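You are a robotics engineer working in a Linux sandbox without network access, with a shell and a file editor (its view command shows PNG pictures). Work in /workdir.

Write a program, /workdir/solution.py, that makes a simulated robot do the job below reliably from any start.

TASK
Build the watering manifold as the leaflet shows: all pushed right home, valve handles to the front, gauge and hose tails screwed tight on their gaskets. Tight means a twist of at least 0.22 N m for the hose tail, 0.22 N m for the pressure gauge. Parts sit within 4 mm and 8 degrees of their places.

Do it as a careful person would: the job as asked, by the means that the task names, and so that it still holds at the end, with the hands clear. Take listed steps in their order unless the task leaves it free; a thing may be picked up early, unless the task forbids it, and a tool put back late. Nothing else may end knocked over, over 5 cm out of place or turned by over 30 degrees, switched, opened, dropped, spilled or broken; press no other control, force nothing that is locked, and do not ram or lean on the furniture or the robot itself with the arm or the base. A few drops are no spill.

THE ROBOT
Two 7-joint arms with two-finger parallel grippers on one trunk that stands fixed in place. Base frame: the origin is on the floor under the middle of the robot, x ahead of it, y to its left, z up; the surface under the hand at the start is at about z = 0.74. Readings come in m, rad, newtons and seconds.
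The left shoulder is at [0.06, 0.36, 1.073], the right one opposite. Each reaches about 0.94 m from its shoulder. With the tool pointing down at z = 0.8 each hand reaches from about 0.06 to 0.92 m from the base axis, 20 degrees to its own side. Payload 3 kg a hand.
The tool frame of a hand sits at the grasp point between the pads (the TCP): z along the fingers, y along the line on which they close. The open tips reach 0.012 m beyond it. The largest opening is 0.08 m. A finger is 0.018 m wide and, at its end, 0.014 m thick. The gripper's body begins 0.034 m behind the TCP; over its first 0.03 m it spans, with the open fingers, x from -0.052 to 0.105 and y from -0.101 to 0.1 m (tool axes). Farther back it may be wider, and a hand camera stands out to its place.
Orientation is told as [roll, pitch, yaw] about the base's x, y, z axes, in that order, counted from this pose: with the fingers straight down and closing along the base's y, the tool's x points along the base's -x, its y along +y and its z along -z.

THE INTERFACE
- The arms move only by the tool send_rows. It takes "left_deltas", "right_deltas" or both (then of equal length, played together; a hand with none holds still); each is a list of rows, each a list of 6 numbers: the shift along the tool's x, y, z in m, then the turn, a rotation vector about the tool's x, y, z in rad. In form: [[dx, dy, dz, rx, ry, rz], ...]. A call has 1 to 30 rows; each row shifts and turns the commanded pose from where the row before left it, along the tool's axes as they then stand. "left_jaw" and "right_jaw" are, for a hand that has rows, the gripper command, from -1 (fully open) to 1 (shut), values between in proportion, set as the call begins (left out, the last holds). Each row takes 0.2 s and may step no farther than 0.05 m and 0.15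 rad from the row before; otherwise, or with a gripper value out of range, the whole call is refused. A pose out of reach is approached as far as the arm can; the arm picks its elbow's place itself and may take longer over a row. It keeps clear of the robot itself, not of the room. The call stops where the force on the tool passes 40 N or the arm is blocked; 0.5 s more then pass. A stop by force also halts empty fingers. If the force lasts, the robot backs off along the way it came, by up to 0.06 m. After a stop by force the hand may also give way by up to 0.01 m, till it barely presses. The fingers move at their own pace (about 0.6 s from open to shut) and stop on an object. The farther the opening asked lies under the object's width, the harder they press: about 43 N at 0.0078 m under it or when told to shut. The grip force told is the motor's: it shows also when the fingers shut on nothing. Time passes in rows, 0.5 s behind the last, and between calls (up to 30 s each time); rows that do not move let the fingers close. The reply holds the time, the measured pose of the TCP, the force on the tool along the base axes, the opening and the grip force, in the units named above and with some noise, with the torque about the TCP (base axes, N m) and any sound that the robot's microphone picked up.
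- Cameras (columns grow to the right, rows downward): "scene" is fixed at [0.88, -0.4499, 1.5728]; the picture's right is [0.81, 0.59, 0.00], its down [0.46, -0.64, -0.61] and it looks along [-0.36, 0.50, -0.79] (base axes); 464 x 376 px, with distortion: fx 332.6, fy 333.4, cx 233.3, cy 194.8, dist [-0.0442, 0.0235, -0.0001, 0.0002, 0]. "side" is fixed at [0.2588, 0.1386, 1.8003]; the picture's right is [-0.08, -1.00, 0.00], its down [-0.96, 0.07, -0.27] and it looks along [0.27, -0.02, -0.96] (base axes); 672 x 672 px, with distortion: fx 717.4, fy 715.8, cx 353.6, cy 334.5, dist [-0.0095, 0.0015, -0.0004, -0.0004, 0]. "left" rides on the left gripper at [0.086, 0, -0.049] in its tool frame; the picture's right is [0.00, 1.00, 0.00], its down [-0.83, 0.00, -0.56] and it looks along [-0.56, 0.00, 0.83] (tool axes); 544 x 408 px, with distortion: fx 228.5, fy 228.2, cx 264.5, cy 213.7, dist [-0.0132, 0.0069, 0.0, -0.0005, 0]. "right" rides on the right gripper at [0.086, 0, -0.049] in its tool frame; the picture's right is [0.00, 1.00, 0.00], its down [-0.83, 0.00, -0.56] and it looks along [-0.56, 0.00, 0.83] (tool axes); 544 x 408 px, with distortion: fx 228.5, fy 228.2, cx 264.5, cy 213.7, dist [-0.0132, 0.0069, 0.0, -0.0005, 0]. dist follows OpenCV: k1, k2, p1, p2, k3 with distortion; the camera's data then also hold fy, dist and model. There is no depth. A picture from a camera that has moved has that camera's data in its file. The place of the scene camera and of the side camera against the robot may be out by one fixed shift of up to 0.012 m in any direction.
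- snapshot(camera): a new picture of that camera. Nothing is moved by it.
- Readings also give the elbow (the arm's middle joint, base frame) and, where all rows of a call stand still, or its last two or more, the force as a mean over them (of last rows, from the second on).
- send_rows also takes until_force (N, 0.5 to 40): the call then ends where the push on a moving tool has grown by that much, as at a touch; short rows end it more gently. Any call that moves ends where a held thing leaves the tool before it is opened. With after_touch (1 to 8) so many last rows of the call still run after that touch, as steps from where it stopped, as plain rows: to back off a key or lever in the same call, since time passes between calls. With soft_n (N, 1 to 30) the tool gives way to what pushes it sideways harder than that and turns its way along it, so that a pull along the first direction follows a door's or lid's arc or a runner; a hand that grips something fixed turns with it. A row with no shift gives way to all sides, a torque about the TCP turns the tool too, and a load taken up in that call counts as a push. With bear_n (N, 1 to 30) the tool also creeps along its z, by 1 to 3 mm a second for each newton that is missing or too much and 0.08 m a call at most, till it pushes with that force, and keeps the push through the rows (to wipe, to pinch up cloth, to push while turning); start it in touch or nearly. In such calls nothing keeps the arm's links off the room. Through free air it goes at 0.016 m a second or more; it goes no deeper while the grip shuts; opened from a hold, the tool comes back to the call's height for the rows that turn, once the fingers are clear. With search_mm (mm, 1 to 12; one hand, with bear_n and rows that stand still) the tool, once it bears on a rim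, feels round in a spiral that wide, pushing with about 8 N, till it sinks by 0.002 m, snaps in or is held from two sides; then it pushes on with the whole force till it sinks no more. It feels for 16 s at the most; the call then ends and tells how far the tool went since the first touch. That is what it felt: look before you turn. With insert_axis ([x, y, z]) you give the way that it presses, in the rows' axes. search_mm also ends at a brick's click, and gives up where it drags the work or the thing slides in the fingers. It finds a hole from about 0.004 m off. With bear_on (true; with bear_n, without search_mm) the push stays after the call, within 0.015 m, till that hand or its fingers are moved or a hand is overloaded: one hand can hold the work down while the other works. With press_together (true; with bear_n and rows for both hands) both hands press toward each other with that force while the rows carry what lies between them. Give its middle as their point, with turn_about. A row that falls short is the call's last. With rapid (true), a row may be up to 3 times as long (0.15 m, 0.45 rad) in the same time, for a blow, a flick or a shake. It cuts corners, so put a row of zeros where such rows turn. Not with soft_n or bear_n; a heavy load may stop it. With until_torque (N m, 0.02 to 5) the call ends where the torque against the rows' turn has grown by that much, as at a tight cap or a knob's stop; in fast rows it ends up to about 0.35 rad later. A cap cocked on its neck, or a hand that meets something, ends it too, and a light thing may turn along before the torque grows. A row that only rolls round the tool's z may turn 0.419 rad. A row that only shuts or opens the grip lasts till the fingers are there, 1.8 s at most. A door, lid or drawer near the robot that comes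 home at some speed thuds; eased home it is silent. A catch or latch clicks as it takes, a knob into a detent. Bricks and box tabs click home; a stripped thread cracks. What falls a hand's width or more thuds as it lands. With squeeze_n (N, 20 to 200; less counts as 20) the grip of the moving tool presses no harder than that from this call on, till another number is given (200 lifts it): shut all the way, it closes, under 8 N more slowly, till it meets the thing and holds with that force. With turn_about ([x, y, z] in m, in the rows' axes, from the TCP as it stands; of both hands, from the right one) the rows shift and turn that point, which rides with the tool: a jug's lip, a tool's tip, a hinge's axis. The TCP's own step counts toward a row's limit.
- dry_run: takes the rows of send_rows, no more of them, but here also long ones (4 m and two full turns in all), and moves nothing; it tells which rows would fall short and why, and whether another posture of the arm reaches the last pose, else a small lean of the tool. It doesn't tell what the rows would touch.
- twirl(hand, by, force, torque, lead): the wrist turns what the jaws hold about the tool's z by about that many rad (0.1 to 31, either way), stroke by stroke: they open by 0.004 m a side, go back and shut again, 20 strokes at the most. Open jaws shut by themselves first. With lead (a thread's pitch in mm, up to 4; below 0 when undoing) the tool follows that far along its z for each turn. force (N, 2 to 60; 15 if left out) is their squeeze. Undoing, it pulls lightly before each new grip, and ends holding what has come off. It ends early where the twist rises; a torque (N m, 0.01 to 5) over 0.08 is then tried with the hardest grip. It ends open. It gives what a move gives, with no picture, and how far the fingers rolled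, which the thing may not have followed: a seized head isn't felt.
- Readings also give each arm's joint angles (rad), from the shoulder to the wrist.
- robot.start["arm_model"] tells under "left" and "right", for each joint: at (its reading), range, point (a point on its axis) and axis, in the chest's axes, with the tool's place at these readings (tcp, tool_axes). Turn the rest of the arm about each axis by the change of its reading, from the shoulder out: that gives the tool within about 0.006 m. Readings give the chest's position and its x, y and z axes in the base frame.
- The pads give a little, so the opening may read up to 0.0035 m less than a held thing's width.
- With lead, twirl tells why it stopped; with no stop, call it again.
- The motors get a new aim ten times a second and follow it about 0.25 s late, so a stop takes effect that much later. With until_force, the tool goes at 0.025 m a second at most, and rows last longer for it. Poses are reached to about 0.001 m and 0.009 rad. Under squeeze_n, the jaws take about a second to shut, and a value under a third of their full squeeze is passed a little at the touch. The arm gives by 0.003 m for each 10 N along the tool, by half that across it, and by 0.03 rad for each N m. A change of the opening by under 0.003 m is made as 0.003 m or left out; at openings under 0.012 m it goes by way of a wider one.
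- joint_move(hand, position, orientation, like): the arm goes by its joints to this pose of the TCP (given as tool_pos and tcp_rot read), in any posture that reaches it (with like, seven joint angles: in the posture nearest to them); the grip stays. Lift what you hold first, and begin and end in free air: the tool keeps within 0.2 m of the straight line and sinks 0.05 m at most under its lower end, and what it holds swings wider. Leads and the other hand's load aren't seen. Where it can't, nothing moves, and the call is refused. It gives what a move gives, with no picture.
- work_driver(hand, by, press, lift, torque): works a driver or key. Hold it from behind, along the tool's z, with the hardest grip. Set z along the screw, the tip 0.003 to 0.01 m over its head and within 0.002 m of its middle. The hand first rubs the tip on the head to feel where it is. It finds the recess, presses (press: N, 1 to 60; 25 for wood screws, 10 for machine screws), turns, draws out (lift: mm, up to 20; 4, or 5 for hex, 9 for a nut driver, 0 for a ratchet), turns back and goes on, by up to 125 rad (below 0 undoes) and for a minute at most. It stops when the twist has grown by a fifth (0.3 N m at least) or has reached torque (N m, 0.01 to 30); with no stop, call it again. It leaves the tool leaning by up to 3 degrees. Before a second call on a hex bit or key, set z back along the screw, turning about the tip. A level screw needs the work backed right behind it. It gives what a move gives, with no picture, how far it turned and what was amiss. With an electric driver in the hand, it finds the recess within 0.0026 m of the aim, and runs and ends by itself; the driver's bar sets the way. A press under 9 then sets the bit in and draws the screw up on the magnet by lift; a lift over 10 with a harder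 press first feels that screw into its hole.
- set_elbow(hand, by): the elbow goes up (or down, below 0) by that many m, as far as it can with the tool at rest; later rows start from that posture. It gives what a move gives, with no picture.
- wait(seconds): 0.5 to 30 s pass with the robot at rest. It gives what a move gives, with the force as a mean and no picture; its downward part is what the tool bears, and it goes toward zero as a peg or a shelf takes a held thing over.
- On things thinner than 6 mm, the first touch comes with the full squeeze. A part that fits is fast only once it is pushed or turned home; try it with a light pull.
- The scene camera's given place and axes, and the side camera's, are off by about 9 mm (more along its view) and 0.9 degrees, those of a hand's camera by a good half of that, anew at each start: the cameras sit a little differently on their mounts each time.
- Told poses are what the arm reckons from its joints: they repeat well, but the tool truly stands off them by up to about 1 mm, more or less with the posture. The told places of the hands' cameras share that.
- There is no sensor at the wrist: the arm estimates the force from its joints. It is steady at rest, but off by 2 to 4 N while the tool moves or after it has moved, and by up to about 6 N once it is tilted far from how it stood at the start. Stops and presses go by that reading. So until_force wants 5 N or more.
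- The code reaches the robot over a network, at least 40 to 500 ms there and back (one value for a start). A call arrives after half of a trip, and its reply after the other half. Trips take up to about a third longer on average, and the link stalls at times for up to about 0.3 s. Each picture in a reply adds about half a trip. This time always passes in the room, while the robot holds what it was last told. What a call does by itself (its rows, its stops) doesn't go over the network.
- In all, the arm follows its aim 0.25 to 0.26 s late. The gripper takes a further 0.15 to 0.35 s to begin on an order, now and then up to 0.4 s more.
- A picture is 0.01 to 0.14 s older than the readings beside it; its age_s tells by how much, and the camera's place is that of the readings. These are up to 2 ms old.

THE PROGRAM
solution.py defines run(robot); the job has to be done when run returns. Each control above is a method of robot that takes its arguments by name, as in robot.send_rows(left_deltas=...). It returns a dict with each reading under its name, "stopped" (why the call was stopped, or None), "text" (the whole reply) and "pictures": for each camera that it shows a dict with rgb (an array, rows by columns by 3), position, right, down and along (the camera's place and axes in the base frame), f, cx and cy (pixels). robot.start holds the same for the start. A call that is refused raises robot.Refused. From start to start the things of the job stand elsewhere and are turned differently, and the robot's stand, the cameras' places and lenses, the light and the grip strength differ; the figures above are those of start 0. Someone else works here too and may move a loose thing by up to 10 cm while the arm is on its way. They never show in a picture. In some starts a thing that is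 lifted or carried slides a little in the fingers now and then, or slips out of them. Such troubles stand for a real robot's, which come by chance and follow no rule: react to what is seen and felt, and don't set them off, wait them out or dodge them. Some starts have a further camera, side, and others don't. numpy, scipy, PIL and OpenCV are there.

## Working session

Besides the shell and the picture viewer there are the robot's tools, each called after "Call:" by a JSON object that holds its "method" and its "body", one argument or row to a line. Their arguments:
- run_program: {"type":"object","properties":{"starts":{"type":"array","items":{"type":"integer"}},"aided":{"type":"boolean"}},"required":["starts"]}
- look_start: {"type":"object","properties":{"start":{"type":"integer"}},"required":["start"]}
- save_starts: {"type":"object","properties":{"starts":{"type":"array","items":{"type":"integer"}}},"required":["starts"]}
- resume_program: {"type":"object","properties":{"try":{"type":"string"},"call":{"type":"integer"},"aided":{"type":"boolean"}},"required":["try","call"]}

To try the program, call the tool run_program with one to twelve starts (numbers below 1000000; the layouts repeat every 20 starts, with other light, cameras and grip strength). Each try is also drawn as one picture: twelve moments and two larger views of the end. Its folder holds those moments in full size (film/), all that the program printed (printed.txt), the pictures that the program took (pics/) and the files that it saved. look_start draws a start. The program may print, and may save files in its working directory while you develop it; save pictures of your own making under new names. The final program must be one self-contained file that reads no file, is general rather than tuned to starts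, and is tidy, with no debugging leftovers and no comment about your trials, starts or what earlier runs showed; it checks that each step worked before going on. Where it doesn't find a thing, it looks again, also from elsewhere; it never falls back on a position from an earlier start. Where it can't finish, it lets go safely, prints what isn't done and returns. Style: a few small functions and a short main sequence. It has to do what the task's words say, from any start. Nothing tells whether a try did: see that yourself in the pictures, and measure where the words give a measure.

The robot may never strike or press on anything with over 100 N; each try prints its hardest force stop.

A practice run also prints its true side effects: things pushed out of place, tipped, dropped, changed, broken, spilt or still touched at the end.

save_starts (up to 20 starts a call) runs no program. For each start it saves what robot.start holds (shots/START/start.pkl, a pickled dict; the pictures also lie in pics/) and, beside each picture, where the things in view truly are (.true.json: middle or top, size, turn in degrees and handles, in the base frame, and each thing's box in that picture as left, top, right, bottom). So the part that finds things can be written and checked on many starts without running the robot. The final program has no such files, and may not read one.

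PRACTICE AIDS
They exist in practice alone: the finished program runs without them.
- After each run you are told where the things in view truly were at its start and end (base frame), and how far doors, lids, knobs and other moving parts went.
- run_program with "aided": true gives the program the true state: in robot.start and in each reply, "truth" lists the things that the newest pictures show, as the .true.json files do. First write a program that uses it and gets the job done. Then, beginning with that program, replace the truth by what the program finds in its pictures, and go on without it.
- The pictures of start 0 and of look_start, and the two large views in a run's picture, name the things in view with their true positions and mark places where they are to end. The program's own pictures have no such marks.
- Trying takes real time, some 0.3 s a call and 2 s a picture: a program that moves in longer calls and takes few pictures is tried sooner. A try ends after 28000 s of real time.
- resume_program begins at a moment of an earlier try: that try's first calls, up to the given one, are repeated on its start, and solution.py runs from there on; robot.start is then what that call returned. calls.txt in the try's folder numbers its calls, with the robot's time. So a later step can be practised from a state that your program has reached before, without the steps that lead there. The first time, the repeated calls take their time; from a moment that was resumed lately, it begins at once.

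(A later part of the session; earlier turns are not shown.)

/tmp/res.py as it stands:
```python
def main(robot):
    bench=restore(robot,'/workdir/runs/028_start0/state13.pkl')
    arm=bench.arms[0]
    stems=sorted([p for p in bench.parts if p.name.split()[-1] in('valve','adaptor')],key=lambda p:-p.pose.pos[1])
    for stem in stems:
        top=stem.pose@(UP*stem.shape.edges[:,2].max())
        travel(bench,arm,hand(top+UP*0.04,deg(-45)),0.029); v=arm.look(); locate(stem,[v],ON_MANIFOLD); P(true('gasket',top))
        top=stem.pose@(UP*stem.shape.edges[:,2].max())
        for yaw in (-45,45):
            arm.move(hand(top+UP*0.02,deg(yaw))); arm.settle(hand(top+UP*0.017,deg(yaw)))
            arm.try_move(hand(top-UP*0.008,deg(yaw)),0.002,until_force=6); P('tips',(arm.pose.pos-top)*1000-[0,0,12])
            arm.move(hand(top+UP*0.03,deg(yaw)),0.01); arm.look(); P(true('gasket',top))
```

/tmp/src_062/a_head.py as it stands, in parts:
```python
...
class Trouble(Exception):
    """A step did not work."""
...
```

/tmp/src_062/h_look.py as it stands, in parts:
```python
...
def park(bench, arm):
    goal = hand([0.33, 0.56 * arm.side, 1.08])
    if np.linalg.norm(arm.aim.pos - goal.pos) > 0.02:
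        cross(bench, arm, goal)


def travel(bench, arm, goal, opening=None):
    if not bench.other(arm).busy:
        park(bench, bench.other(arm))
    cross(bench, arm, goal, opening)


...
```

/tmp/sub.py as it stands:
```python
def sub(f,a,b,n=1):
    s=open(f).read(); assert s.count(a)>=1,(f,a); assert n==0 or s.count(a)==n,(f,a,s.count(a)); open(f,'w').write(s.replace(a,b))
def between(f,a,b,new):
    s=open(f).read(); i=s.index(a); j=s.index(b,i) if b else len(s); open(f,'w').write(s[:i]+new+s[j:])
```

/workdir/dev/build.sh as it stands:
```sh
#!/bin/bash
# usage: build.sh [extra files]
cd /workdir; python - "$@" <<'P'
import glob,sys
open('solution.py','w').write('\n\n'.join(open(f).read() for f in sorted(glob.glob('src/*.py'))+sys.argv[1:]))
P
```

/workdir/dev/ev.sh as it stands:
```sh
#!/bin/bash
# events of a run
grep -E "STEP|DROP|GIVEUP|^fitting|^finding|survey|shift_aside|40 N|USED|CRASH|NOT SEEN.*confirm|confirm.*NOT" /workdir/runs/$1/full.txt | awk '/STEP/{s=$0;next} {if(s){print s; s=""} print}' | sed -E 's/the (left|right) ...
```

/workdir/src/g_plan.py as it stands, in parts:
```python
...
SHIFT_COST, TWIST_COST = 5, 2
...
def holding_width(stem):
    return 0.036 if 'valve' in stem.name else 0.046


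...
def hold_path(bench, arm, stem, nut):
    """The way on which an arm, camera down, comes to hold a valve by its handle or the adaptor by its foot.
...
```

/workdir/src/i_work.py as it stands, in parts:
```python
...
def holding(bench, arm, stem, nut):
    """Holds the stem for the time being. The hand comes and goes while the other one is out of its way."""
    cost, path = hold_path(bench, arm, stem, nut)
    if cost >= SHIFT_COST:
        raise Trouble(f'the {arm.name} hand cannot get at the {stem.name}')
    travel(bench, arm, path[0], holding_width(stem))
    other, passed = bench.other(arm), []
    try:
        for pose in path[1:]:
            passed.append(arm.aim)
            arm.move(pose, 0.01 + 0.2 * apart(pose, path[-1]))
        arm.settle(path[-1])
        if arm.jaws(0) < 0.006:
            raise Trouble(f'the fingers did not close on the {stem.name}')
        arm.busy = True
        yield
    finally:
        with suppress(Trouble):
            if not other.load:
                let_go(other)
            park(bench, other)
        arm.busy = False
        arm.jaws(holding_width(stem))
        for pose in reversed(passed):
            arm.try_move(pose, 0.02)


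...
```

```bash
cd /workdir; grep -n -A22 "STEP 0" runs/064_start47/full.txt | cut -c1-260; echo ...; grep -A16 "STEP 11" runs/064_start47/full.txt | cut -c1-260; echo ...;  grep -A22 "STEP 12" runs/064_start45/full.txt | cut -c1-260
```

```text
4:  73 #43 STEP 0 stop end
5-  73 #43 shift_aside adaptor right  tilt 0>0 cost 0.3 tilts 0 0 yaws 15 60 [ 544.6 -368.3  740. ] -> [327.9  60.  741. ]
6- 102 #47   v20 take adaptor met 0.67 [ 545.3 -368.1  740. ] d [0.7 0.2 0. ] [0. 0. 0.] true [0.544, -0.368, 0.765] y-50 t0
7- 109 #52     held w 0.0372 f 31.0
8- 116 #56     let go gap 0.3 put_down
9- 119 #58 push_on stop end right  tilt 0>89 cost 3.5 tilts 27 63 yaws -45 -63 [696.4  43.7 740. ] -> [ 567.5 -194.   776. ]
10- 126 #62   v22 take stop end met 0.53 [697.1  43.8 740. ] d [0.8 0.1 0. ] [0. 0. 0.] true [0.696, 0.044, 0.754] y-178 t0
11- 133 #67     held w 0.0325 f 31.0
12- 140 #71   v24 held stop end [-0.8 -0.2 -0.3  0.5] 0.77 [-0.8 -0.2 -0.3  0.5] 0.77  true-nominal(tool) [-0.1 -0.8  0.3] t90 F30.9
13- 140 #71   v24 misplacement manifold met 0.74 [ 1.8  0.  -1.1] 
14- 148 #76     send_rows right [ 568.8 -236.5  775.4] F [-0.6, -1.0, -1.6] w 0.0325 UNTIL 
15- 150 #77     send_rows right [ 568.3 -216.1  776. ] F [-0.5, -0.4, -2.2] w 0.0325 stopped in row 2 (right hand): it sank and bears again, or is held from two sides {'the right tool went since the first touch': [0.0, 0.0036, 0.0001]}
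16- 158 #78     send_rows right [ 568.3 -214.8  775.9] F [0.3, -0.7, -1.1] w 0.0325 UNTIL 
17- 161 #78     let go gap -0.8 push_on
18- 164 #81   v25 confirm stop end SEEN met 0.72 like 0.85 d [ 0.2 -3.3 -2.7] [-1.5  0.1 -0.7] true [0.568, -0.21, 0.776] y-180 t90
19-fitting the stop end: the stop end is not seen in its place
20- 180 #92   v26 look_at_stem stop end SEEN met 0.65 like 0.75 d [ 1.  -0.9  2. ] [7.2 0.5 2.9] true [0.568, -0.21, 0.776] y-180 t90
21- 212 #114 survey 17 ['stop end [ 570.4 -211.9  775.6] t97 true [0.568, -0.21, 0.776] y-180 t90'] v28
22- 212 #114 push_on stop end right  tilt 97>89 cost 0.8 tilts 15 7 yaws -87 -89 [ 568.6 -195.   778. ] -> [ 567.5 -194.   776. ]
23- 228 #117   v38 take stop end met 0.56 [ 568.9 -194.8  778. ] d [0.3 0.1 0. ] [-0.  -0.  -2.1] true [0.568, -0.21, 0.776] y-180 t90
24- 233 #121     held w 0.0319 f 31.0
25- 234 #123     send_rows right [ 568.2 -215.   775.4] F [4.0, -0.5, 1.0] w 0.0319 UNTIL 
26- 236 #123     let go gap -1.1 push_on
...
 675 #422 STEP 11 gasket
 675 #422 lay_gasket gasket right  tilt 0>0 cost 1.7 tilts 0 0 yaws 28 15 [464.4 -74.3 760.7] -> [567.5 -47.5 905. ]
 687 #426   v79 take gasket met 0.86 [465.1 -73.2 760.7] d [0.7 1.1 0. ] [0. 0. 0.] true [0.464, -0.073, 0.761] y-91 t0
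 699 #439     send_rows right [465.4 -73.9 766. ] F [2.2, -1.4, 3.1] w 0.0332 stopped in row 1 (right hand): the force on the tool passed its limit at 40 N (the readings are from after the stop) 
 701 #441     send_rows right [464.7 -73.6 765.9] F [1.2, -0.3, 1.2] w 0.0332 stopped in row 1 (right hand): the held thing left the tool 
 706 #445       pinch w 0.0332 F 30.3
 721 #454   v80 ring slide 0 w 0.0338 F 0.5
 723 #455     held w 0.0338 f 0.8
 727 #459   v81 ring slide 1 w 0.0338 F 0.5
 727 #459   v81 misplacement yellow valve met 0.61 [ 1.8 -0.3  0. ] true [0.557, -0.048, 0.879] y-90 t0
 738 #469     let go gap 6.4 lay_gasket
 745 #475     send_rows right [569.5 -47.9 920.8] F [0.5, 0.5, 2.3] w 0.0288 UNTIL 
 751 #477 STEP 12 gasket
 751 #477 lay_gasket gasket left  tilt 0>0 cost 1.5 tilts 0 0 yaws -1 -29 [465.6  -9.3 760.7] -> [ 567.5 -142.5  879. ]
 762 #481   v82 take gasket met 0.86 [465.7  -8.8 760.7] d [0.  0.4 0. ] [0. 0. 0.] true [0.465, -0.009, 0.761] y-91 t0
 777 #494   v83 ring slide -2 w 0.0338 F 1.0
 779 #495     held w 0.0338 f 1.1
...
 776 #400 STEP 12 gasket
 776 #400 lay_gasket gasket right  tilt 0>0 cost 1.4 tilts 0 0 yaws 31 29 [400.2  87.7 760.7] -> [ 517.5 -142.7  879. ]
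 789 #404   v80 take gasket met 0.86 [401.2  88.1 760.7] d [1.  0.3 0. ] [0. 0. 0.] true [0.4, 0.088, 0.761] y-89 t0
 806 #416   v81 ring slide 6 w 0.0335 F 1.5
fitting the gasket: the gasket could not be held lightly
 822 #426   v82 misplacement adaptor met 0.61 [1.9 0.6 0. ] true [0.518, -0.143, 0.866] y-17 t0
 876 #457 survey 17 [] v83
 876 #457 lay_gasket gasket right  tilt 0>0 cost 1.4 tilts 0 0 yaws 30 29 [400.3  87.6 760.7] -> [ 517.5 -142.7  879. ]
 890 #460   v93 take gasket met 0.84 [401.3  88.1 760.7] d [1.  0.4 0. ] [0. 0. 0.] true [0.4, 0.087, 0.761] y-89 t0
 912 #472   v94 ring slide -1 w 0.0339 F 0.5
 915 #473     held w 0.0339 f 1.3
 920 #477   v95 ring slide 0 w 0.0339 F 0.5
 920 #477   v95 misplacement adaptor met 0.62 [2.  0.7 0. ] true [0.518, -0.143, 0.866] y-16 t0
 931 #484     let go gap 6.4 lay_gasket
 939 #490     send_rows right [ 519.6 -141.7  892.6] F [-1.8, -0.6, -0.7] w 0.0289 UNTIL 
 946 #492 STEP 13 hose tail
 950 #494 screw_on hose tail right  tilt 0>0 cost 1.0 tilts 0 0 yaws 75 44 [271.6 -66.4 740. ] -> [517.6 142.3 906.5]
 957 #497   v96 take hose tail met 0.90 [272.  -66.2 740. ] d [0.4 0.2 0. ] [0. 0. 0.] true [0.271, -0.067, 0.761] y-89 t0
 966 #502     held w 0.0347 f 43.8
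 999 #515   v98 held hose tail [-0.3  0.   0.1  0. ] 0.66 [-0.3  0.   0.1  0.2] 0.69  true-nominal(tool) [ 0.8 -0.4 -0.4] t0 F43.4
 999 #515   v98 misplacement red valve met 0.55 [1.7 0.3 0. ] true [0.507, 0.142, 0.879] y-90 t0
1007 #522     send_rows right [519.1 142.7 932.1] F [-0.9, 0.2, 1.3] w 0.0347 UNTIL 
1009 #523     twirl right [518.5 142.1 929.7] F [-0.1, -1.1, 1.4] w 0.0542  {'fingers rolled': 9.495, 'strokes': 5}
```

```bash
cd /workdir; grep -A75 "STEP 13" runs/064_start45/full.txt | cut -c1-230; cat dev/resume.sh
```

```text
 946 #492 STEP 13 hose tail
 950 #494 screw_on hose tail right  tilt 0>0 cost 1.0 tilts 0 0 yaws 75 44 [271.6 -66.4 740. ] -> [517.6 142.3 906.5]
 957 #497   v96 take hose tail met 0.90 [272.  -66.2 740. ] d [0.4 0.2 0. ] [0. 0. 0.] true [0.271, -0.067, 0.761] y-89 t0
 966 #502     held w 0.0347 f 43.8
 999 #515   v98 held hose tail [-0.3  0.   0.1  0. ] 0.66 [-0.3  0.   0.1  0.2] 0.69  true-nominal(tool) [ 0.8 -0.4 -0.4] t0 F43.4
 999 #515   v98 misplacement red valve met 0.55 [1.7 0.3 0. ] true [0.507, 0.142, 0.879] y-90 t0
1007 #522     send_rows right [519.1 142.7 932.1] F [-0.9, 0.2, 1.3] w 0.0347 UNTIL 
1009 #523     twirl right [518.5 142.1 929.7] F [-0.1, -1.1, 1.4] w 0.0542  {'fingers rolled': 9.495, 'strokes': 5}
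1051 #524     twirl right [518.2 141.9 926.8] F [-1.6, -0.4, -0.1] w 0.0542  {'fingers rolled': 9.495, 'strokes': 5}
1094 #525     twirl right [518.2 142.7 925.4] F [-0.3, 0.6, 0.3] w 0.0538 the twist at the wrist rose to the torque asked for {'fingers rolled': 6.597, 'strokes': 5}
1140 #528   v99 confirm hose tail SEEN met 0.76 like 0.93 d [-0.2 -0.   0.1] [-0.4  0.3 -0. ] true [0.519, 0.142, 0.928] y-117 t0
1156 #536 STEP 14 hose tail
1168 #538 screw_on hose tail right  tilt 0>0 cost 1.7 tilts 0 0 yaws 75 44 [ 293.1 -130.3  740. ] -> [517.6  47.3 906.5]
1174 #541   v100 take hose tail met 0.87 [ 293.3 -130.1  740. ] d [0.2 0.2 0. ] [0. 0. 0.] true [0.293, -0.131, 0.761] y-100 t0
1183 #546     held w 0.0343 f 44.1
1217 #559   v102 held hose tail [-0.3  0.5 -0.1 -0.1] 0.72 [-0.3  0.5 -0.1 -0.4] 0.72  true-nominal(tool) [ 0.7 -0.1  0.3] t0 F43.8
1217 #559   v102 misplacement blue valve met 0.58 [1.7 1.1 0. ] true [0.508, 0.048, 0.879] y-89 t0
1221 #562     send_rows right [518.6  47.9 932.1] F [0.0, 0.2, 2.1] w 0.0343 UNTIL 
1222 #563     twirl right [518.6  47.9 929.2] F [-1.9, -1.1, 1.4] w 0.0526  {'fingers rolled': 9.495, 'strokes': 5}
1265 #564     twirl right [517.8  46.1 926.1] F [-2.1, 0.1, -0.2] w 0.0538  {'fingers rolled': 9.495, 'strokes': 5}
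1309 #565     twirl right [517.3  45.  925. ] F [-0.3, 0.2, 1.1] w 0.0526 the twist at the wrist rose to the torque asked for {'fingers rolled': 6.336, 'strokes': 5}
1354 #568   v103 confirm hose tail SEEN met 0.76 like 0.88 d [-1.3 -1.2  1. ] [-0.4 -1.1 -0. ] true [0.517, 0.047, 0.929] y-130 t1
1369 #576 STEP 15 hose tail
1382 #578 shift_aside hose tail right  tilt 112>25 cost 2.2 tilts 54 31 yaws -89 60 [ 360.7 -181.5  762.5] -> [410.5 273.3 748.1]
1390 #581   v104 take hose tail met 0.64 [ 361.1 -182.3  762.5] d [ 0.4 -0.8  0. ] [-0.   0.   0.1] true [0.361, -0.202, 0.754] y-89 t112
1398 #586     held w 0.0343 f 43.3
1410 #590     let go gap 0.3 put_down
1414 #592 screw_on hose tail left  tilt 0>0 cost 1.1 tilts 0 0 yaws -44 -45 [410.5 273.3 740. ] -> [517.5 -47.7 906.5]
1428 #598   v106 take hose tail met 0.67 [403.3 267.9 740. ] d [-7.2 -5.3  0. ] [0. 0. 0.] true [0.403, 0.268, 0.761] y-128 t0
1437 #603     held w 0.0343 f 44.3
1470 #618   v108 held hose tail [ 0.1 -0.2 -0.1 -0.1] 0.67 [ 0.1 -0.2 -0.1 -0.1] 0.67  true-nominal(tool) [ 0.7 -0.1 -0.5] t0 F43.6
1470 #618   v108 misplacement yellow valve met 0.54 [-0.1 -0.8  0. ] true [0.507, -0.048, 0.879] y-90 t0
1476 #622     send_rows left [516.7 -48.8 932.4] F [-0.9, 1.0, -0.3] w 0.0343 UNTIL 
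1477 #623     twirl left [516.6 -47.4 929.2] F [0.4, 0.6, -0.6] w 0.053  {'fingers rolled': 9.495, 'strokes': 4}
1510 #624     twirl left [516.8 -49.1 926.7] F [0.2, 0.5, -0.5] w 0.0538  {'fingers rolled': 9.495, 'strokes': 4}
1552 #625     twirl left [516.2 -48.5 924.5] F [0.6, 1.2, -0.2] w 0.0534 the twist at the wrist rose to the torque asked for {'fingers rolled': 6.213, 'strokes': 4}
1595 #628   v109 confirm hose tail SEEN met 0.83 like 0.82 d [-0.7  0.6  0.5] [-0.1 -1.2  0. ] true [0.517, -0.048, 0.928] y-127 t1
1612 #636 STEP 16 gauge
1625 #639 screw_on gauge left  tilt 0>0 cost 0.5 tilts 0 0 yaws -45 -45 [272.   36.5 740. ] -> [ 517.5 -142.7  880.5]
1634 #642     joint_move left [ 272.1   36.2 1080.2] F [0.7, 0.5, -0.5] w 0.0659  
1638 #644   v110 take gauge met 0.85 [272.1  36.3 740. ] d [ 0.1 -0.2  0. ] [0. 0. 0.] 
1647 #649     held w 0.0488 f 43.6
1675 #662   v112 held gauge [ 0.2 -0.2 -0.   0.2] 0.71 [ 0.2 -0.2 -0.   0.2] 0.71   F43.4
1675 #662   v112 misplacement adaptor met 0.58 [1.3 0.6 0. ] true [0.518, -0.142, 0.866] y-16 t0
1679 #665     send_rows left [ 518.6 -142.6  934.8] F [0.9, 0.4, -0.8] w 0.0488 UNTIL 
1681 #666     twirl left [ 518.1 -143.1  931.7] F [0.3, -0.1, -0.3] w 0.0741  {'fingers rolled': 9.495, 'strokes': 4}
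1714 #667     twirl left [ 517.9 -142.   929.2] F [0.7, -0.3, -0.5] w 0.0737  {'fingers rolled': 9.495, 'strokes': 4}
1757 #668     twirl left [ 517.5 -142.4  928.3] F [0.9, -1.2, -0.9] w 0.0741 the twist at the wrist rose to the torque asked for {'fingers rolled': 6.213, 'strokes': 4}
1801 #671   v113 confirm gauge SEEN met 0.75 like 0.36 d [-1.  -0.4  0.5] [0.1 0.1 0. ] 
1825 #682 END real 1659
#!/bin/bash
# usage: resume.sh run_dir step [last]
cd /workdir; python - "$@" <<'P'
import sys,pickle
d,k=sys.argv[1],int(sys.argv[2]); last=int(sys.argv[3]) if len(sys.argv)>3 else 17
s=pickle.load(open(f'{d}/state{k:02d}.pkl','rb')); print('resume at call',s['calls'])
open('/tmp/res.py','w').write(f'''
def main(robot):
    bench=restore(robot,'/workdir/{d}/state{k:02d}.pkl')
    for name,place in LEAFLET[{k}:{last}]: fit(bench,name,place)
    pickle.dump(state(bench),open('state{last:02d}.pkl','wb'))
''')
P
dev/build.sh dev/hook.py /tmp/res.py
```

```bash
cd /workdir; python3 - <<'E'
import sys; sys.path.insert(0,'/tmp')
from sub import *
f='/workdir/src/i_work.py'
sub(f,'''    cost, path = hold_path(bench, arm, stem, nut)
    if cost >= SHIFT_COST:
        raise Trouble(f'the {arm.name} hand cannot get at the {stem.name}')
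    travel(bench, arm, path[0], holding_width(stem))
    other, passed = bench.other(arm), []
''','''    other, passed = bench.other(arm), []
    park(bench, other)
    cost, path = hold_path(bench, arm, stem, nut)
    if cost >= SHIFT_COST:
        raise Trouble(f'the {arm.name} hand cannot get at the {stem.name}')
    travel(bench, arm, path[0], holding_width(stem))
''')
E
dev/resume.sh runs/064_start28 13
```

```text
resume at call 408
```

Call:
{"method": "resume_program", "body": {
  "try": "064_start28",
  "call": 408,
  "aided": true
}}

```text
start 28: the program ran to its end; ended at 1701 s after 253 calls; force stops 0; side effects: none; picture: runs/065_start28/film.png
truly, at the start (base frame, m): white riser middle [0.395, 0.488, 0.775], turned 111.0 degrees; red outlet valve middle [0.581, 0.393, 0.778], turned -91.0 degrees; black gasket middle [0.394, 0.26, 0.761], turned -86.0 degrees; white riser middle [0.27, 0.3, 0.775], turned 148.0 degrees; blue outlet valve middle [0.576, 0.477, 0.778], turned -126.0 degrees; black gasket middle [0.399, 0.196, 0.761], turned -86.0 degrees; white riser middle [0.583, 0.053, 0.775], turned 68.0 degrees; yellow outlet valve middle [0.385, 0.386, 0.778], turned -112.0 degrees; black gasket middle [0.404, 0.131, 0.761], turned -86.0 degrees; white riser middle [0.616, 0.206, 0.775], turned 164.0 degrees; threaded adaptor middle [0.426, -0.015, 0.765], turned -126.0 degrees; black gasket middle [0.409, 0.066, 0.761], turned -86.0 degrees; grey stop end middle [0.36, -0.142, 0.754], turned -18.0 degrees; hose tail middle [0.27, 0.156, 0.761], turned -77.0 degrees; hose tail middle [0.322, 0.045, 0.754], turned 81.0 degrees; hose tail middle [0.298, -0.043, 0.754], turned -73.0 degrees
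truly, at the end (base frame, m): white riser middle [0.518, 0.007, 0.83], turned 43.0 degrees; red outlet valve middle [0.508, 0.292, 0.879], turned -90.0 degrees; black gasket middle [0.518, 0.007, 0.879], turned -116.0 degrees; white riser middle [0.518, 0.102, 0.83], turned 135.0 degrees; blue outlet valve middle [0.507, 0.197, 0.879], turned -90.0 degrees; black gasket middle [0.518, 0.102, 0.905], turned -75.0 degrees; white riser middle [0.518, 0.292, 0.83], turned 90.0 degrees; yellow outlet valve middle [0.507, 0.102, 0.879], turned -91.0 degrees; black gasket middle [0.518, 0.198, 0.905], turned -105.0 degrees; white riser middle [0.518, 0.197, 0.83], turned 165.0 degrees; threaded adaptor middle [0.518, 0.007, 0.866], turned -107.0 degrees; black gasket middle [0.519, 0.293, 0.905], turned -48.0 degrees; grey stop end middle [0.518, -0.059, 0.776], turned -180.0 degrees; hose tail middle [0.519, 0.292, 0.928], turned -118.0 degrees; hose tail middle [0.518, 0.197, 0.928], turned 160.0 degrees; hose tail middle [0.518, 0.102, 0.928], turned 88.0 degrees
1701 #661 END real 1731
```

```bash
cd /workdir; dev/ev.sh 065_start28; grep -E "twirl|confirm" runs/065_start28/full.txt | cut -c1-200; tail -3 runs/065_start28/calls.txt; uptime; ps aux --sort=-%cpu | head -5
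```

```text
 712 #408 STEP 13 hose tail
 718 #410 shift_aside hose tail right tilt 0>0 cost 0.3 tilts 0 0  [269.1 156.1 740. ] -> [ 419.3 -138. 741. ]
 948 #473 STEP 14 hose tail
 958 #478 shift_aside hose tail left tilt 112>25 cost 2.0 tilts 27 59  [318.1 25.1 762.5] -> [ 413.1 -135.1 748.1]
1207 #545 STEP 15 hose tail
1220 #548 shift_aside hose tail left tilt 112>25 cost 1.9 tilts 55 31  [291.4 -23.9 762.5] -> [ 419.7 -129.1 748.1]
 805 #459     twirl left [518.6 292.4 930.5] F [0.4, -1.1, 0.4] w 0.0543  {'fingers rolled': 9.495, 'strokes': 5}
 847 #460     twirl left [519.4 291.8 927.2] F [-0.9, -1.3, 1.2] w 0.0543  {'fingers rolled': 9.495, 'strokes': 5}
 890 #461     twirl left [518.8 292.6 926.3] F [1.1, 0.1, -1.1] w 0.054 the twist at the wrist rose to the torque asked for {'fingers rolled': 6.091, 'strokes': 5}
 933 #464   v5 confirm hose tail SEEN met 0.70 like 0.96 d [ 0.2 -0.  -0.2] [-0.3  1.2 -0. ] true [0.519, 0.292, 0.928] y-118 t0
1061 #532     twirl right [517.9 198.1 929.1] F [0.6, 1.4, -0.4] w 0.0537  {'fingers rolled': 9.495, 'strokes': 5}
1104 #533     twirl right [517.8 197.8 926.1] F [-0.2, -0.7, -2.6] w 0.0537  {'fingers rolled': 9.495, 'strokes': 5}
1148 #534     twirl right [517.5 197.6 924.7] F [2.4, -0.8, 1.0] w 0.0534 the twist at the wrist rose to the torque asked for {'fingers rolled': 6.231, 'strokes': 5}
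1191 #537   v11 confirm hose tail SEEN met 0.46 like 0.87 d [0.2 1.2 0.8] [-1.4 -2.9  0. ] true [0.517, 0.198, 0.928] y160 t1
1320 #599     twirl right [518.2 102.9 929.8] F [0.6, 0.9, -1.3] w 0.0543  {'fingers rolled': 9.495, 'strokes': 5}
1362 #600     twirl right [518.7 102.9 927.1] F [1.5, 0.8, -1.1] w 0.0543  {'fingers rolled': 9.495, 'strokes': 5}
1405 #601     twirl right [517.5 102.  926.3] F [-0.3, 0.6, -2.3] w 0.0546 the twist at the wrist rose to the torque asked for {'fingers rolled': 8.954, 'strokes': 8}
1472 #604   v17 confirm hose tail SEEN met 0.86 like 0.92 d [-1.2 -0.6  0.8] [-0.1 -0.1  0. ] true [0.518, 0.102, 0.928] y88 t0
1566 #648     twirl left [519.    6.9 933. ] F [-0.3, -0.6, -0.1] w 0.0729  {'fingers rolled': 9.495, 'strokes': 4}
1600 #649     twirl left [519.    6.5 929.8] F [-0.8, -0.3, 0.3] w 0.0729  {'fingers rolled': 9.495, 'strokes': 4}
1643 #650     twirl left [518.8   6.9 928.1] F [0.7, 0.4, 0.7] w 0.0732 the twist at the wrist rose to the torque asked for {'fingers rolled': 5.969, 'strokes': 4}
1686 #653   v21 confirm gauge SEEN met 0.80 like 0.35 d [-1.5  0.5  0.6] [0.1 0.7 0. ] 
659 1698.8 s send_rows
660 1699.9 s send_rows
661 1701.1 s send_rows
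 16:09:40 up 15:46,  0 users,  load average: 0.02, 0.02, 0.00
USER       PID %CPU %MEM    VSZ   RSS TTY      STAT START   TIME COMMAND
root        51  0.4  0.0      0     0 ?        S    00:22   4:39 [kswapd0]
root         1  0.4  0.3  67332 14384 ?        S<Ll 00:22   4:18 /process_api --firecracker-init --addr 0.0.0.0:2024 --max-ws-buffer-size 32768 --block-local-connections --log-vsock-port 5002 --control-vsock-port 5001 --listen-vsock-port 2024 --tcp-readiness-only --auth-required
root     27166  0.2  0.0      0     0 ?        I    12:59   0:24 [kdamond.0]
```

View /workdir/runs/065_start28/film.png

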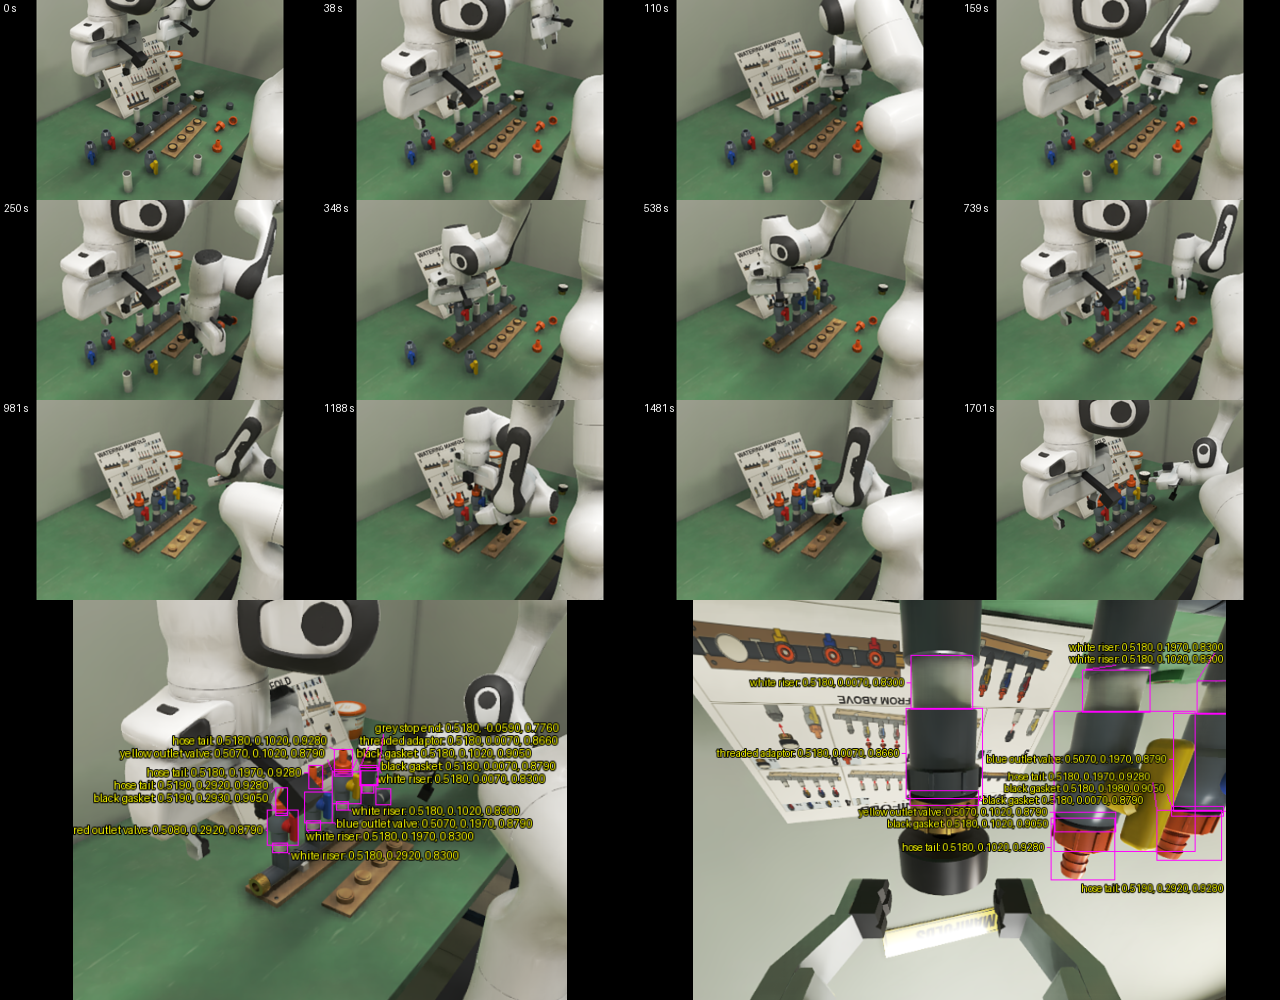

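```bash
cd /workdir; dev/build.sh dev/hook.py
```

```text
(no output)
```

Call:
{"method": "run_program", "body": {
  "starts": [29,30,31,32],
  "aided": true
}}

```text
start 29: the program ran to its end; ended at 1547 s after 647 calls; force stops 0; side effects: none; picture: runs/066_start29/film.png
truly, at the start (base frame, m): white riser middle [0.414, 0.254, 0.775], turned 121.0 degrees; red outlet valve middle [0.769, 0.279, 0.778], turned -11.0 degrees; black gasket middle [0.55, 0.134, 0.761], turned -86.0 degrees; white riser middle [0.807, 0.143, 0.775], turned -34.0 degrees; blue outlet valve middle [0.658, 0.263, 0.778], turned -79.0 degrees; black gasket middle [0.555, 0.07, 0.761], turned -86.0 degrees; white riser middle [0.483, -0.121, 0.775], turned 133.0 degrees; yellow outlet valve middle [0.553, 0.228, 0.778], turned -75.0 degrees; black gasket middle [0.56, 0.005, 0.761], turned -86.0 degrees; white riser middle [0.756, 0.069, 0.775], turned 116.0 degrees; threaded adaptor middle [0.521, -0.218, 0.765], turned -87.0 degrees; black gasket middle [0.565, -0.06, 0.761], turned -86.0 degrees; grey stop end middle [0.754, -0.097, 0.754], turned -64.0 degrees; hose tail middle [0.572, -0.152, 0.761], turned -129.0 degrees; hose tail middle [0.418, -0.068, 0.761], turned -90.0 degrees; hose tail middle [0.535, -0.294, 0.761], turned -127.0 degrees
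truly, at the end (base frame, m): white riser middle [0.668, 0.047, 0.83], turned 90.0 degrees; red outlet valve middle [0.657, 0.142, 0.879], turned -90.0 degrees; black gasket middle [0.668, 0.141, 0.905], turned -128.0 degrees; white riser middle [0.668, -0.047, 0.83], turned -30.0 degrees; blue outlet valve middle [0.657, 0.048, 0.879], turned -94.0 degrees; black gasket middle [0.668, -0.142, 0.879], turned -91.0 degrees; white riser middle [0.668, 0.142, 0.83], turned 149.0 degrees; yellow outlet valve middle [0.657, -0.047, 0.879], turned -91.0 degrees; black gasket middle [0.668, 0.047, 0.905], turned -122.0 degrees; white riser middle [0.668, -0.143, 0.83], turned 90.0 degrees; threaded adaptor middle [0.668, -0.142, 0.866], turned -74.0 degrees; black gasket middle [0.668, -0.047, 0.905], turned -134.0 degrees; grey stop end middle [0.668, -0.209, 0.776], turned 0.0 degrees; hose tail middle [0.668, 0.047, 0.928], turned -101.0 degrees; hose tail middle [0.668, -0.047, 0.928], turned -90.0 degrees; hose tail middle [0.668, 0.142, 0.928], turned -75.0 degrees
1547 #647 END real 2503

start 30: the program ran to its end; ended at 1495 s after 653 calls; force stops 0; side effects: none; picture: runs/066_start30/film.png
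truly, at the start (base frame, m): white riser middle [0.509, 0.355, 0.775], turned -138.0 degrees; red outlet valve middle [0.638, 0.211, 0.778], turned -90.0 degrees; black gasket middle [0.448, 0.088, 0.761], turned -90.0 degrees; white riser middle [0.316, 0.051, 0.775], turned 47.0 degrees; blue outlet valve middle [0.532, 0.284, 0.778], turned -71.0 degrees; black gasket middle [0.448, 0.023, 0.761], turned -90.0 degrees; white riser middle [0.639, 0.033, 0.775], turned 38.0 degrees; yellow outlet valve middle [0.51, 0.205, 0.778], turned -95.0 degrees; black gasket middle [0.447, -0.042, 0.761], turned -90.0 degrees; white riser middle [0.322, -0.047, 0.775], turned -164.0 degrees; threaded adaptor middle [0.53, -0.323, 0.765], turned -98.0 degrees; black gasket middle [0.447, -0.107, 0.761], turned -90.0 degrees; grey stop end middle [0.672, -0.312, 0.754], turned 66.0 degrees; hose tail middle [0.435, -0.24, 0.761], turned -77.0 degrees; hose tail middle [0.347, -0.148, 0.761], turned -77.0 degrees; hose tail middle [0.468, -0.361, 0.761], turned -65.0 degrees
truly, at the end (base frame, m): white riser middle [0.568, -0.193, 0.83], turned 164.0 degrees; red outlet valve middle [0.557, 0.092, 0.879], turned -90.0 degrees; black gasket middle [0.567, -0.002, 0.905], turned -104.0 degrees; white riser middle [0.568, -0.098, 0.83], turned 15.0 degrees; blue outlet valve middle [0.557, -0.002, 0.879], turned -91.0 degrees; black gasket middle [0.568, -0.193, 0.879], turned -102.0 degrees; white riser middle [0.568, 0.092, 0.83], turned 59.0 degrees; yellow outlet valve middle [0.557, -0.098, 0.879], turned -91.0 degrees; black gasket middle [0.569, -0.098, 0.905], turned -111.0 degrees; white riser middle [0.568, -0.003, 0.83], turned -135.0 degrees; threaded adaptor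 middle [0.568, -0.192, 0.866], turned -77.0 degrees; black gasket middle [0.569, 0.092, 0.905], turned -105.0 degrees; grey stop end middle [0.568, -0.258, 0.776], turned 0.0 degrees; hose tail middle [0.568, -0.003, 0.928], turned -78.0 degrees; hose tail middle [0.568, -0.098, 0.928], turned -76.0 degrees; hose tail middle [0.568, 0.092, 0.928], turned -16.0 degrees
1495 #653 END real 2372

start 31: the program ran to its end; ended at 1678 s after 686 calls; force stops 1, the hardest at 40 N; side effects: none; picture: runs/066_start31/film.png
truly, at the start (base frame, m): white riser middle [0.644, 0.507, 0.775], turned 143.0 degrees; red outlet valve middle [0.713, 0.335, 0.778], turned -74.0 degrees; black gasket middle [0.5, 0.184, 0.761], turned -89.0 degrees; white riser middle [0.522, 0.523, 0.775], turned 165.0 degrees; blue outlet valve middle [0.509, 0.429, 0.778], turned -18.0 degrees; black gasket middle [0.502, 0.119, 0.761], turned -89.0 degrees; white riser middle [0.679, 0.137, 0.775], turned -122.0 degrees; yellow outlet valve middle [0.408, 0.281, 0.778], turned -87.0 degrees; black gasket middle [0.503, 0.054, 0.761], turned -89.0 degrees; white riser middle [0.45, -0.099, 0.775], turned 156.0 degrees; threaded adaptor middle [0.46, -0.199, 0.765], turned 44.0 degrees; black gasket middle [0.505, -0.011, 0.761], turned -89.0 degrees; grey stop end middle [0.66, -0.239, 0.754], turned 148.0 degrees; hose tail middle [0.426, 0.09, 0.754], turned 21.0 degrees; hose tail middle [0.537, -0.087, 0.754], turned -2.0 degrees; hose tail middle [0.374, -0.056, 0.761], turned -127.0 degrees
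truly, at the end (base frame, m): white riser middle [0.618, 0.242, 0.83], turned 120.0 degrees; red outlet valve middle [0.607, 0.242, 0.879], turned -91.0 degrees; black gasket middle [0.619, -0.042, 0.879], turned -109.0 degrees; white riser middle [0.618, 0.052, 0.83], turned 120.0 degrees; blue outlet valve middle [0.607, 0.147, 0.879], turned -91.0 degrees; black gasket middle [0.618, 0.242, 0.905], turned -46.0 degrees; white riser middle [0.618, -0.043, 0.83], turned -180.0 degrees; yellow outlet valve middle [0.607, 0.052, 0.879], turned -90.0 degrees; black gasket middle [0.619, 0.052, 0.905], turned -105.0 degrees; white riser middle [0.618, 0.147, 0.83], turned 164.0 degrees; threaded adaptor middle [0.618, -0.042, 0.866], turned 61.0 degrees; black gasket middle [0.617, 0.147, 0.905], turned -67.0 degrees; grey stop end middle [0.618, -0.108, 0.776], turned 0.0 degrees; hose tail middle [0.618, 0.052, 0.928], turned 91.0 degrees; hose tail middle [0.618, 0.147, 0.928], turned 123.0 degrees; hose tail middle [0.618, 0.242, 0.928], turned -127.0 degrees
1678 #686 END real 2430

start 32: the program ran to its end; ended at 1779 s after 627 calls; force stops 0; side effects: none; picture: runs/066_start32/film.png
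truly, at the start (base frame, m): white riser middle [0.494, 0.079, 0.775], turned 136.0 degrees; red outlet valve middle [0.813, 0.254, 0.778], turned -55.0 degrees; black gasket middle [0.557, 0.077, 0.761], turned -90.0 degrees; white riser middle [0.417, 0.18, 0.775], turned -84.0 degrees; blue outlet valve middle [0.708, 0.247, 0.778], turned -86.0 degrees; black gasket middle [0.558, 0.012, 0.761], turned -90.0 degrees; white riser middle [0.747, -0.104, 0.775], turned 93.0 degrees; yellow outlet valve middle [0.532, 0.213, 0.778], turned 28.0 degrees; black gasket middle [0.558, -0.053, 0.761], turned -90.0 degrees; white riser middle [0.781, 0.129, 0.775], turned -33.0 degrees; threaded adaptor middle [0.574, -0.241, 0.765], turned -3.0 degrees; black gasket middle [0.558, -0.118, 0.761], turned -90.0 degrees; grey stop end middle [0.64, -0.402, 0.754], turned 131.0 degrees; hose tail middle [0.446, -0.064, 0.761], turned -116.0 degrees; hose tail middle [0.44, -0.136, 0.761], turned -107.0 degrees; hose tail middle [0.494, -0.225, 0.754], turned -144.0 degrees
truly, at the end (base frame, m): white riser middle [0.668, 0.142, 0.83], turned 150.0 degrees; red outlet valve middle [0.657, 0.142, 0.879], turned -91.0 degrees; black gasket middle [0.668, -0.143, 0.879], turned 171.0 degrees; white riser middle [0.668, -0.048, 0.83], turned -120.0 degrees; blue outlet valve middle [0.657, 0.048, 0.879], turned -91.0 degrees; black gasket middle [0.668, 0.142, 0.905], turned -46.0 degrees; white riser middle [0.668, 0.047, 0.83], turned 89.0 degrees; yellow outlet valve middle [0.657, -0.048, 0.879], turned -87.0 degrees; black gasket middle [0.668, 0.048, 0.905], turned -86.0 degrees; white riser middle [0.668, -0.143, 0.83], turned -44.0 degrees; threaded adaptor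 middle [0.668, -0.143, 0.866], turned 16.0 degrees; black gasket middle [0.668, -0.048, 0.905], turned -101.0 degrees; grey stop end middle [0.668, -0.208, 0.776], turned 180.0 degrees; hose tail middle [0.668, 0.048, 0.928], turned -84.0 degrees; hose tail middle [0.668, 0.142, 0.928], turned -78.0 degrees; hose tail middle [0.668, -0.047, 0.928], turned 165.0 degrees
1778 #627 END real 2534
```

```bash
cd /workdir; for s in 29 30 31 32; do echo "== $s"; dev/ev.sh 066_start$s 200 | head -40; done
```

```text
== 29
 74 #43 survey 17 ['yellow valve [547.1 225. 779.6] t0 true [0.553, 0.228, 0.778] y-75 t0'] v10
 74 #43 STEP 0 stop end
 74 #43 shift_aside gauge right tilt 0>0 cost 0.8 tilts 0 0  [ 637.9 -270.1 740. ] -> [ 416. -283.9 741. ]
 170 #85 STEP 1 riser
fitting the riser: the adaptor is not where it was
 225 #120 survey 17 [] v29
== 30
 72 #43 survey 17 [] v10
 72 #43 STEP 0 stop end
 72 #43 shift_aside gauge right tilt 0>0 cost 0.4 tilts 0 0  [ 539.4 -393.4 740. ] -> [404. 276. 741.]
 112 #57 shift_aside adaptor right tilt 0>0 cost 0.3 tilts 0 0  [ 530.9 -322. 740. ] -> [323.9 164. 741. ]
== 31
 80 #43 survey 17 [] v10
 180 #90 STEP 2 riser
 192 #96 send_rows right [448.9 -98.5 802.7] F [0.3, 0.7, 1.0] w 0.0333 the force on the tool passed its limit at 40 N (the readings are from after the stop) 
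 322 #180 STEP 6 blue valve
fitting the blue valve: the blue valve is not where it was
 376 #215 survey 17 [] v47
 941 #499 STEP 14 hose tail
 953 #504 shift_aside hose tail right tilt 112>112 cost 1.2 tilts 0 0  [516.5 -87.6 762.5] -> [ 402.3 -149.7 763.5]
 980 #518 shift_aside hose tail left tilt 112>25 cost 2.0 tilts 27 59  [ 402.3 -149.7 763.5] -> [ 405.3 -274.2 748.1]
1228 #576 STEP 15 hose tail
1240 #579 shift_aside hose tail left tilt 112>36 cost 1.8 tilts 14 60  [406.2 82.9 762.5] -> [ 405. -110.6 750.9]
== 32
 93 #43 survey 17 [] v10
 93 #43 STEP 0 stop end
 93 #43 shift_aside gauge right tilt 0>0 cost 0.3 tilts 0 0  [ 703.6 -266. 740. ] -> [419.9 292. 741. ]
1280 #513 STEP 15 hose tail
1293 #516 shift_aside hose tail right tilt 112>25 cost 2.0 tilts 27 59  [ 510.7 -213.2 762.5] -> [413.7 -2.8 748.1]
```

```bash
cd /workdir; grep -B6 -A6 "40 N" runs/066_start31/full.txt | cut -c1-220; grep -n "yaws = frame" src/g_plan.py; grep -n "{0: 0, 5" src/g_plan.py
```

```text
 174 #87     send_rows left [617.8 242.8 853.6] F [2.6, -4.7, -0.3] w 0.0259 UNTIL 
 177 #87     let go gap -0.1 push_on
 180 #90   v27 confirm riser SEEN met 0.63 like 0.81 d [-0.4 -0.4 -1.1] [-0.1  0.9 -0. ] true [0.618, 0.243, 0.83] y112 t0
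 180 #90 STEP 2 riser
 180 #90 push_on riser right  tilt 0>0 cost 0.3 tilts 0 0 yaws 29 44 [447.6 -99.5 740. ] -> [618.3 147.7 795. ]
 188 #93   v28 take riser met 0.85 [448.8 -99.5 740. ] d [1.2 0.1 0. ] [0. 0. 0.] true [0.45, -0.099, 0.775] y156 t0
 192 #96     send_rows right [448.9 -98.5 802.7] F [0.3, 0.7, 1.0] w 0.0333 stopped in row 1 (right hand): the force on the tool passed its limit at 40 N (the readings are from after the stop) 
 197 #99     held w 0.0256 f 36.9
 202 #103   v30 held riser [ 0.2  0.3 -0.2 -0.2] 0.72 [ 0.4  0.3 -0.3 -0.3] 0.73  true-nominal(tool) [-1.8 -0.1 -0.5] t0 F37.2
 202 #103   v30 misplacement manifold met 0.74 [-2.  -0.7  0. ] 
 212 #113     send_rows right [616.7 148.4 883.1] F [0.7, -1.1, -0.6] w 0.0256 UNTIL 
 213 #114     send_rows right [617.  146.6 855.7] F [-0.7, -1.4, 1.1] w 0.0256 stopped in row 2 (right hand): it sank and bears again, or is held from two sides {'the right tool went since the first touch': [0.0003, -0.0
 217 #115     send_rows right [617.  146.9 855.7] F [-0.5, -0.3, 0.7] w 0.0256 UNTIL 
197:        point, yaws = frame(*stem.pose.pos, front) @ (-0.0355, 0, 0.0175), {0: 0, 5: 0.5, -5: 0.5}
197:        point, yaws = frame(*stem.pose.pos, front) @ (-0.0355, 0, 0.0175), {0: 0, 5: 0.5, -5: 0.5}
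```

```bash
cd /workdir; sed -i 's/{0: 0, 5: 0.5, -5: 0.5}/{0: 0, 4: 1, -4: 1}/' src/g_plan.py; dev/build.sh dev/hook.py; cp -r src /tmp/src_067
```

```text
(no output)
```

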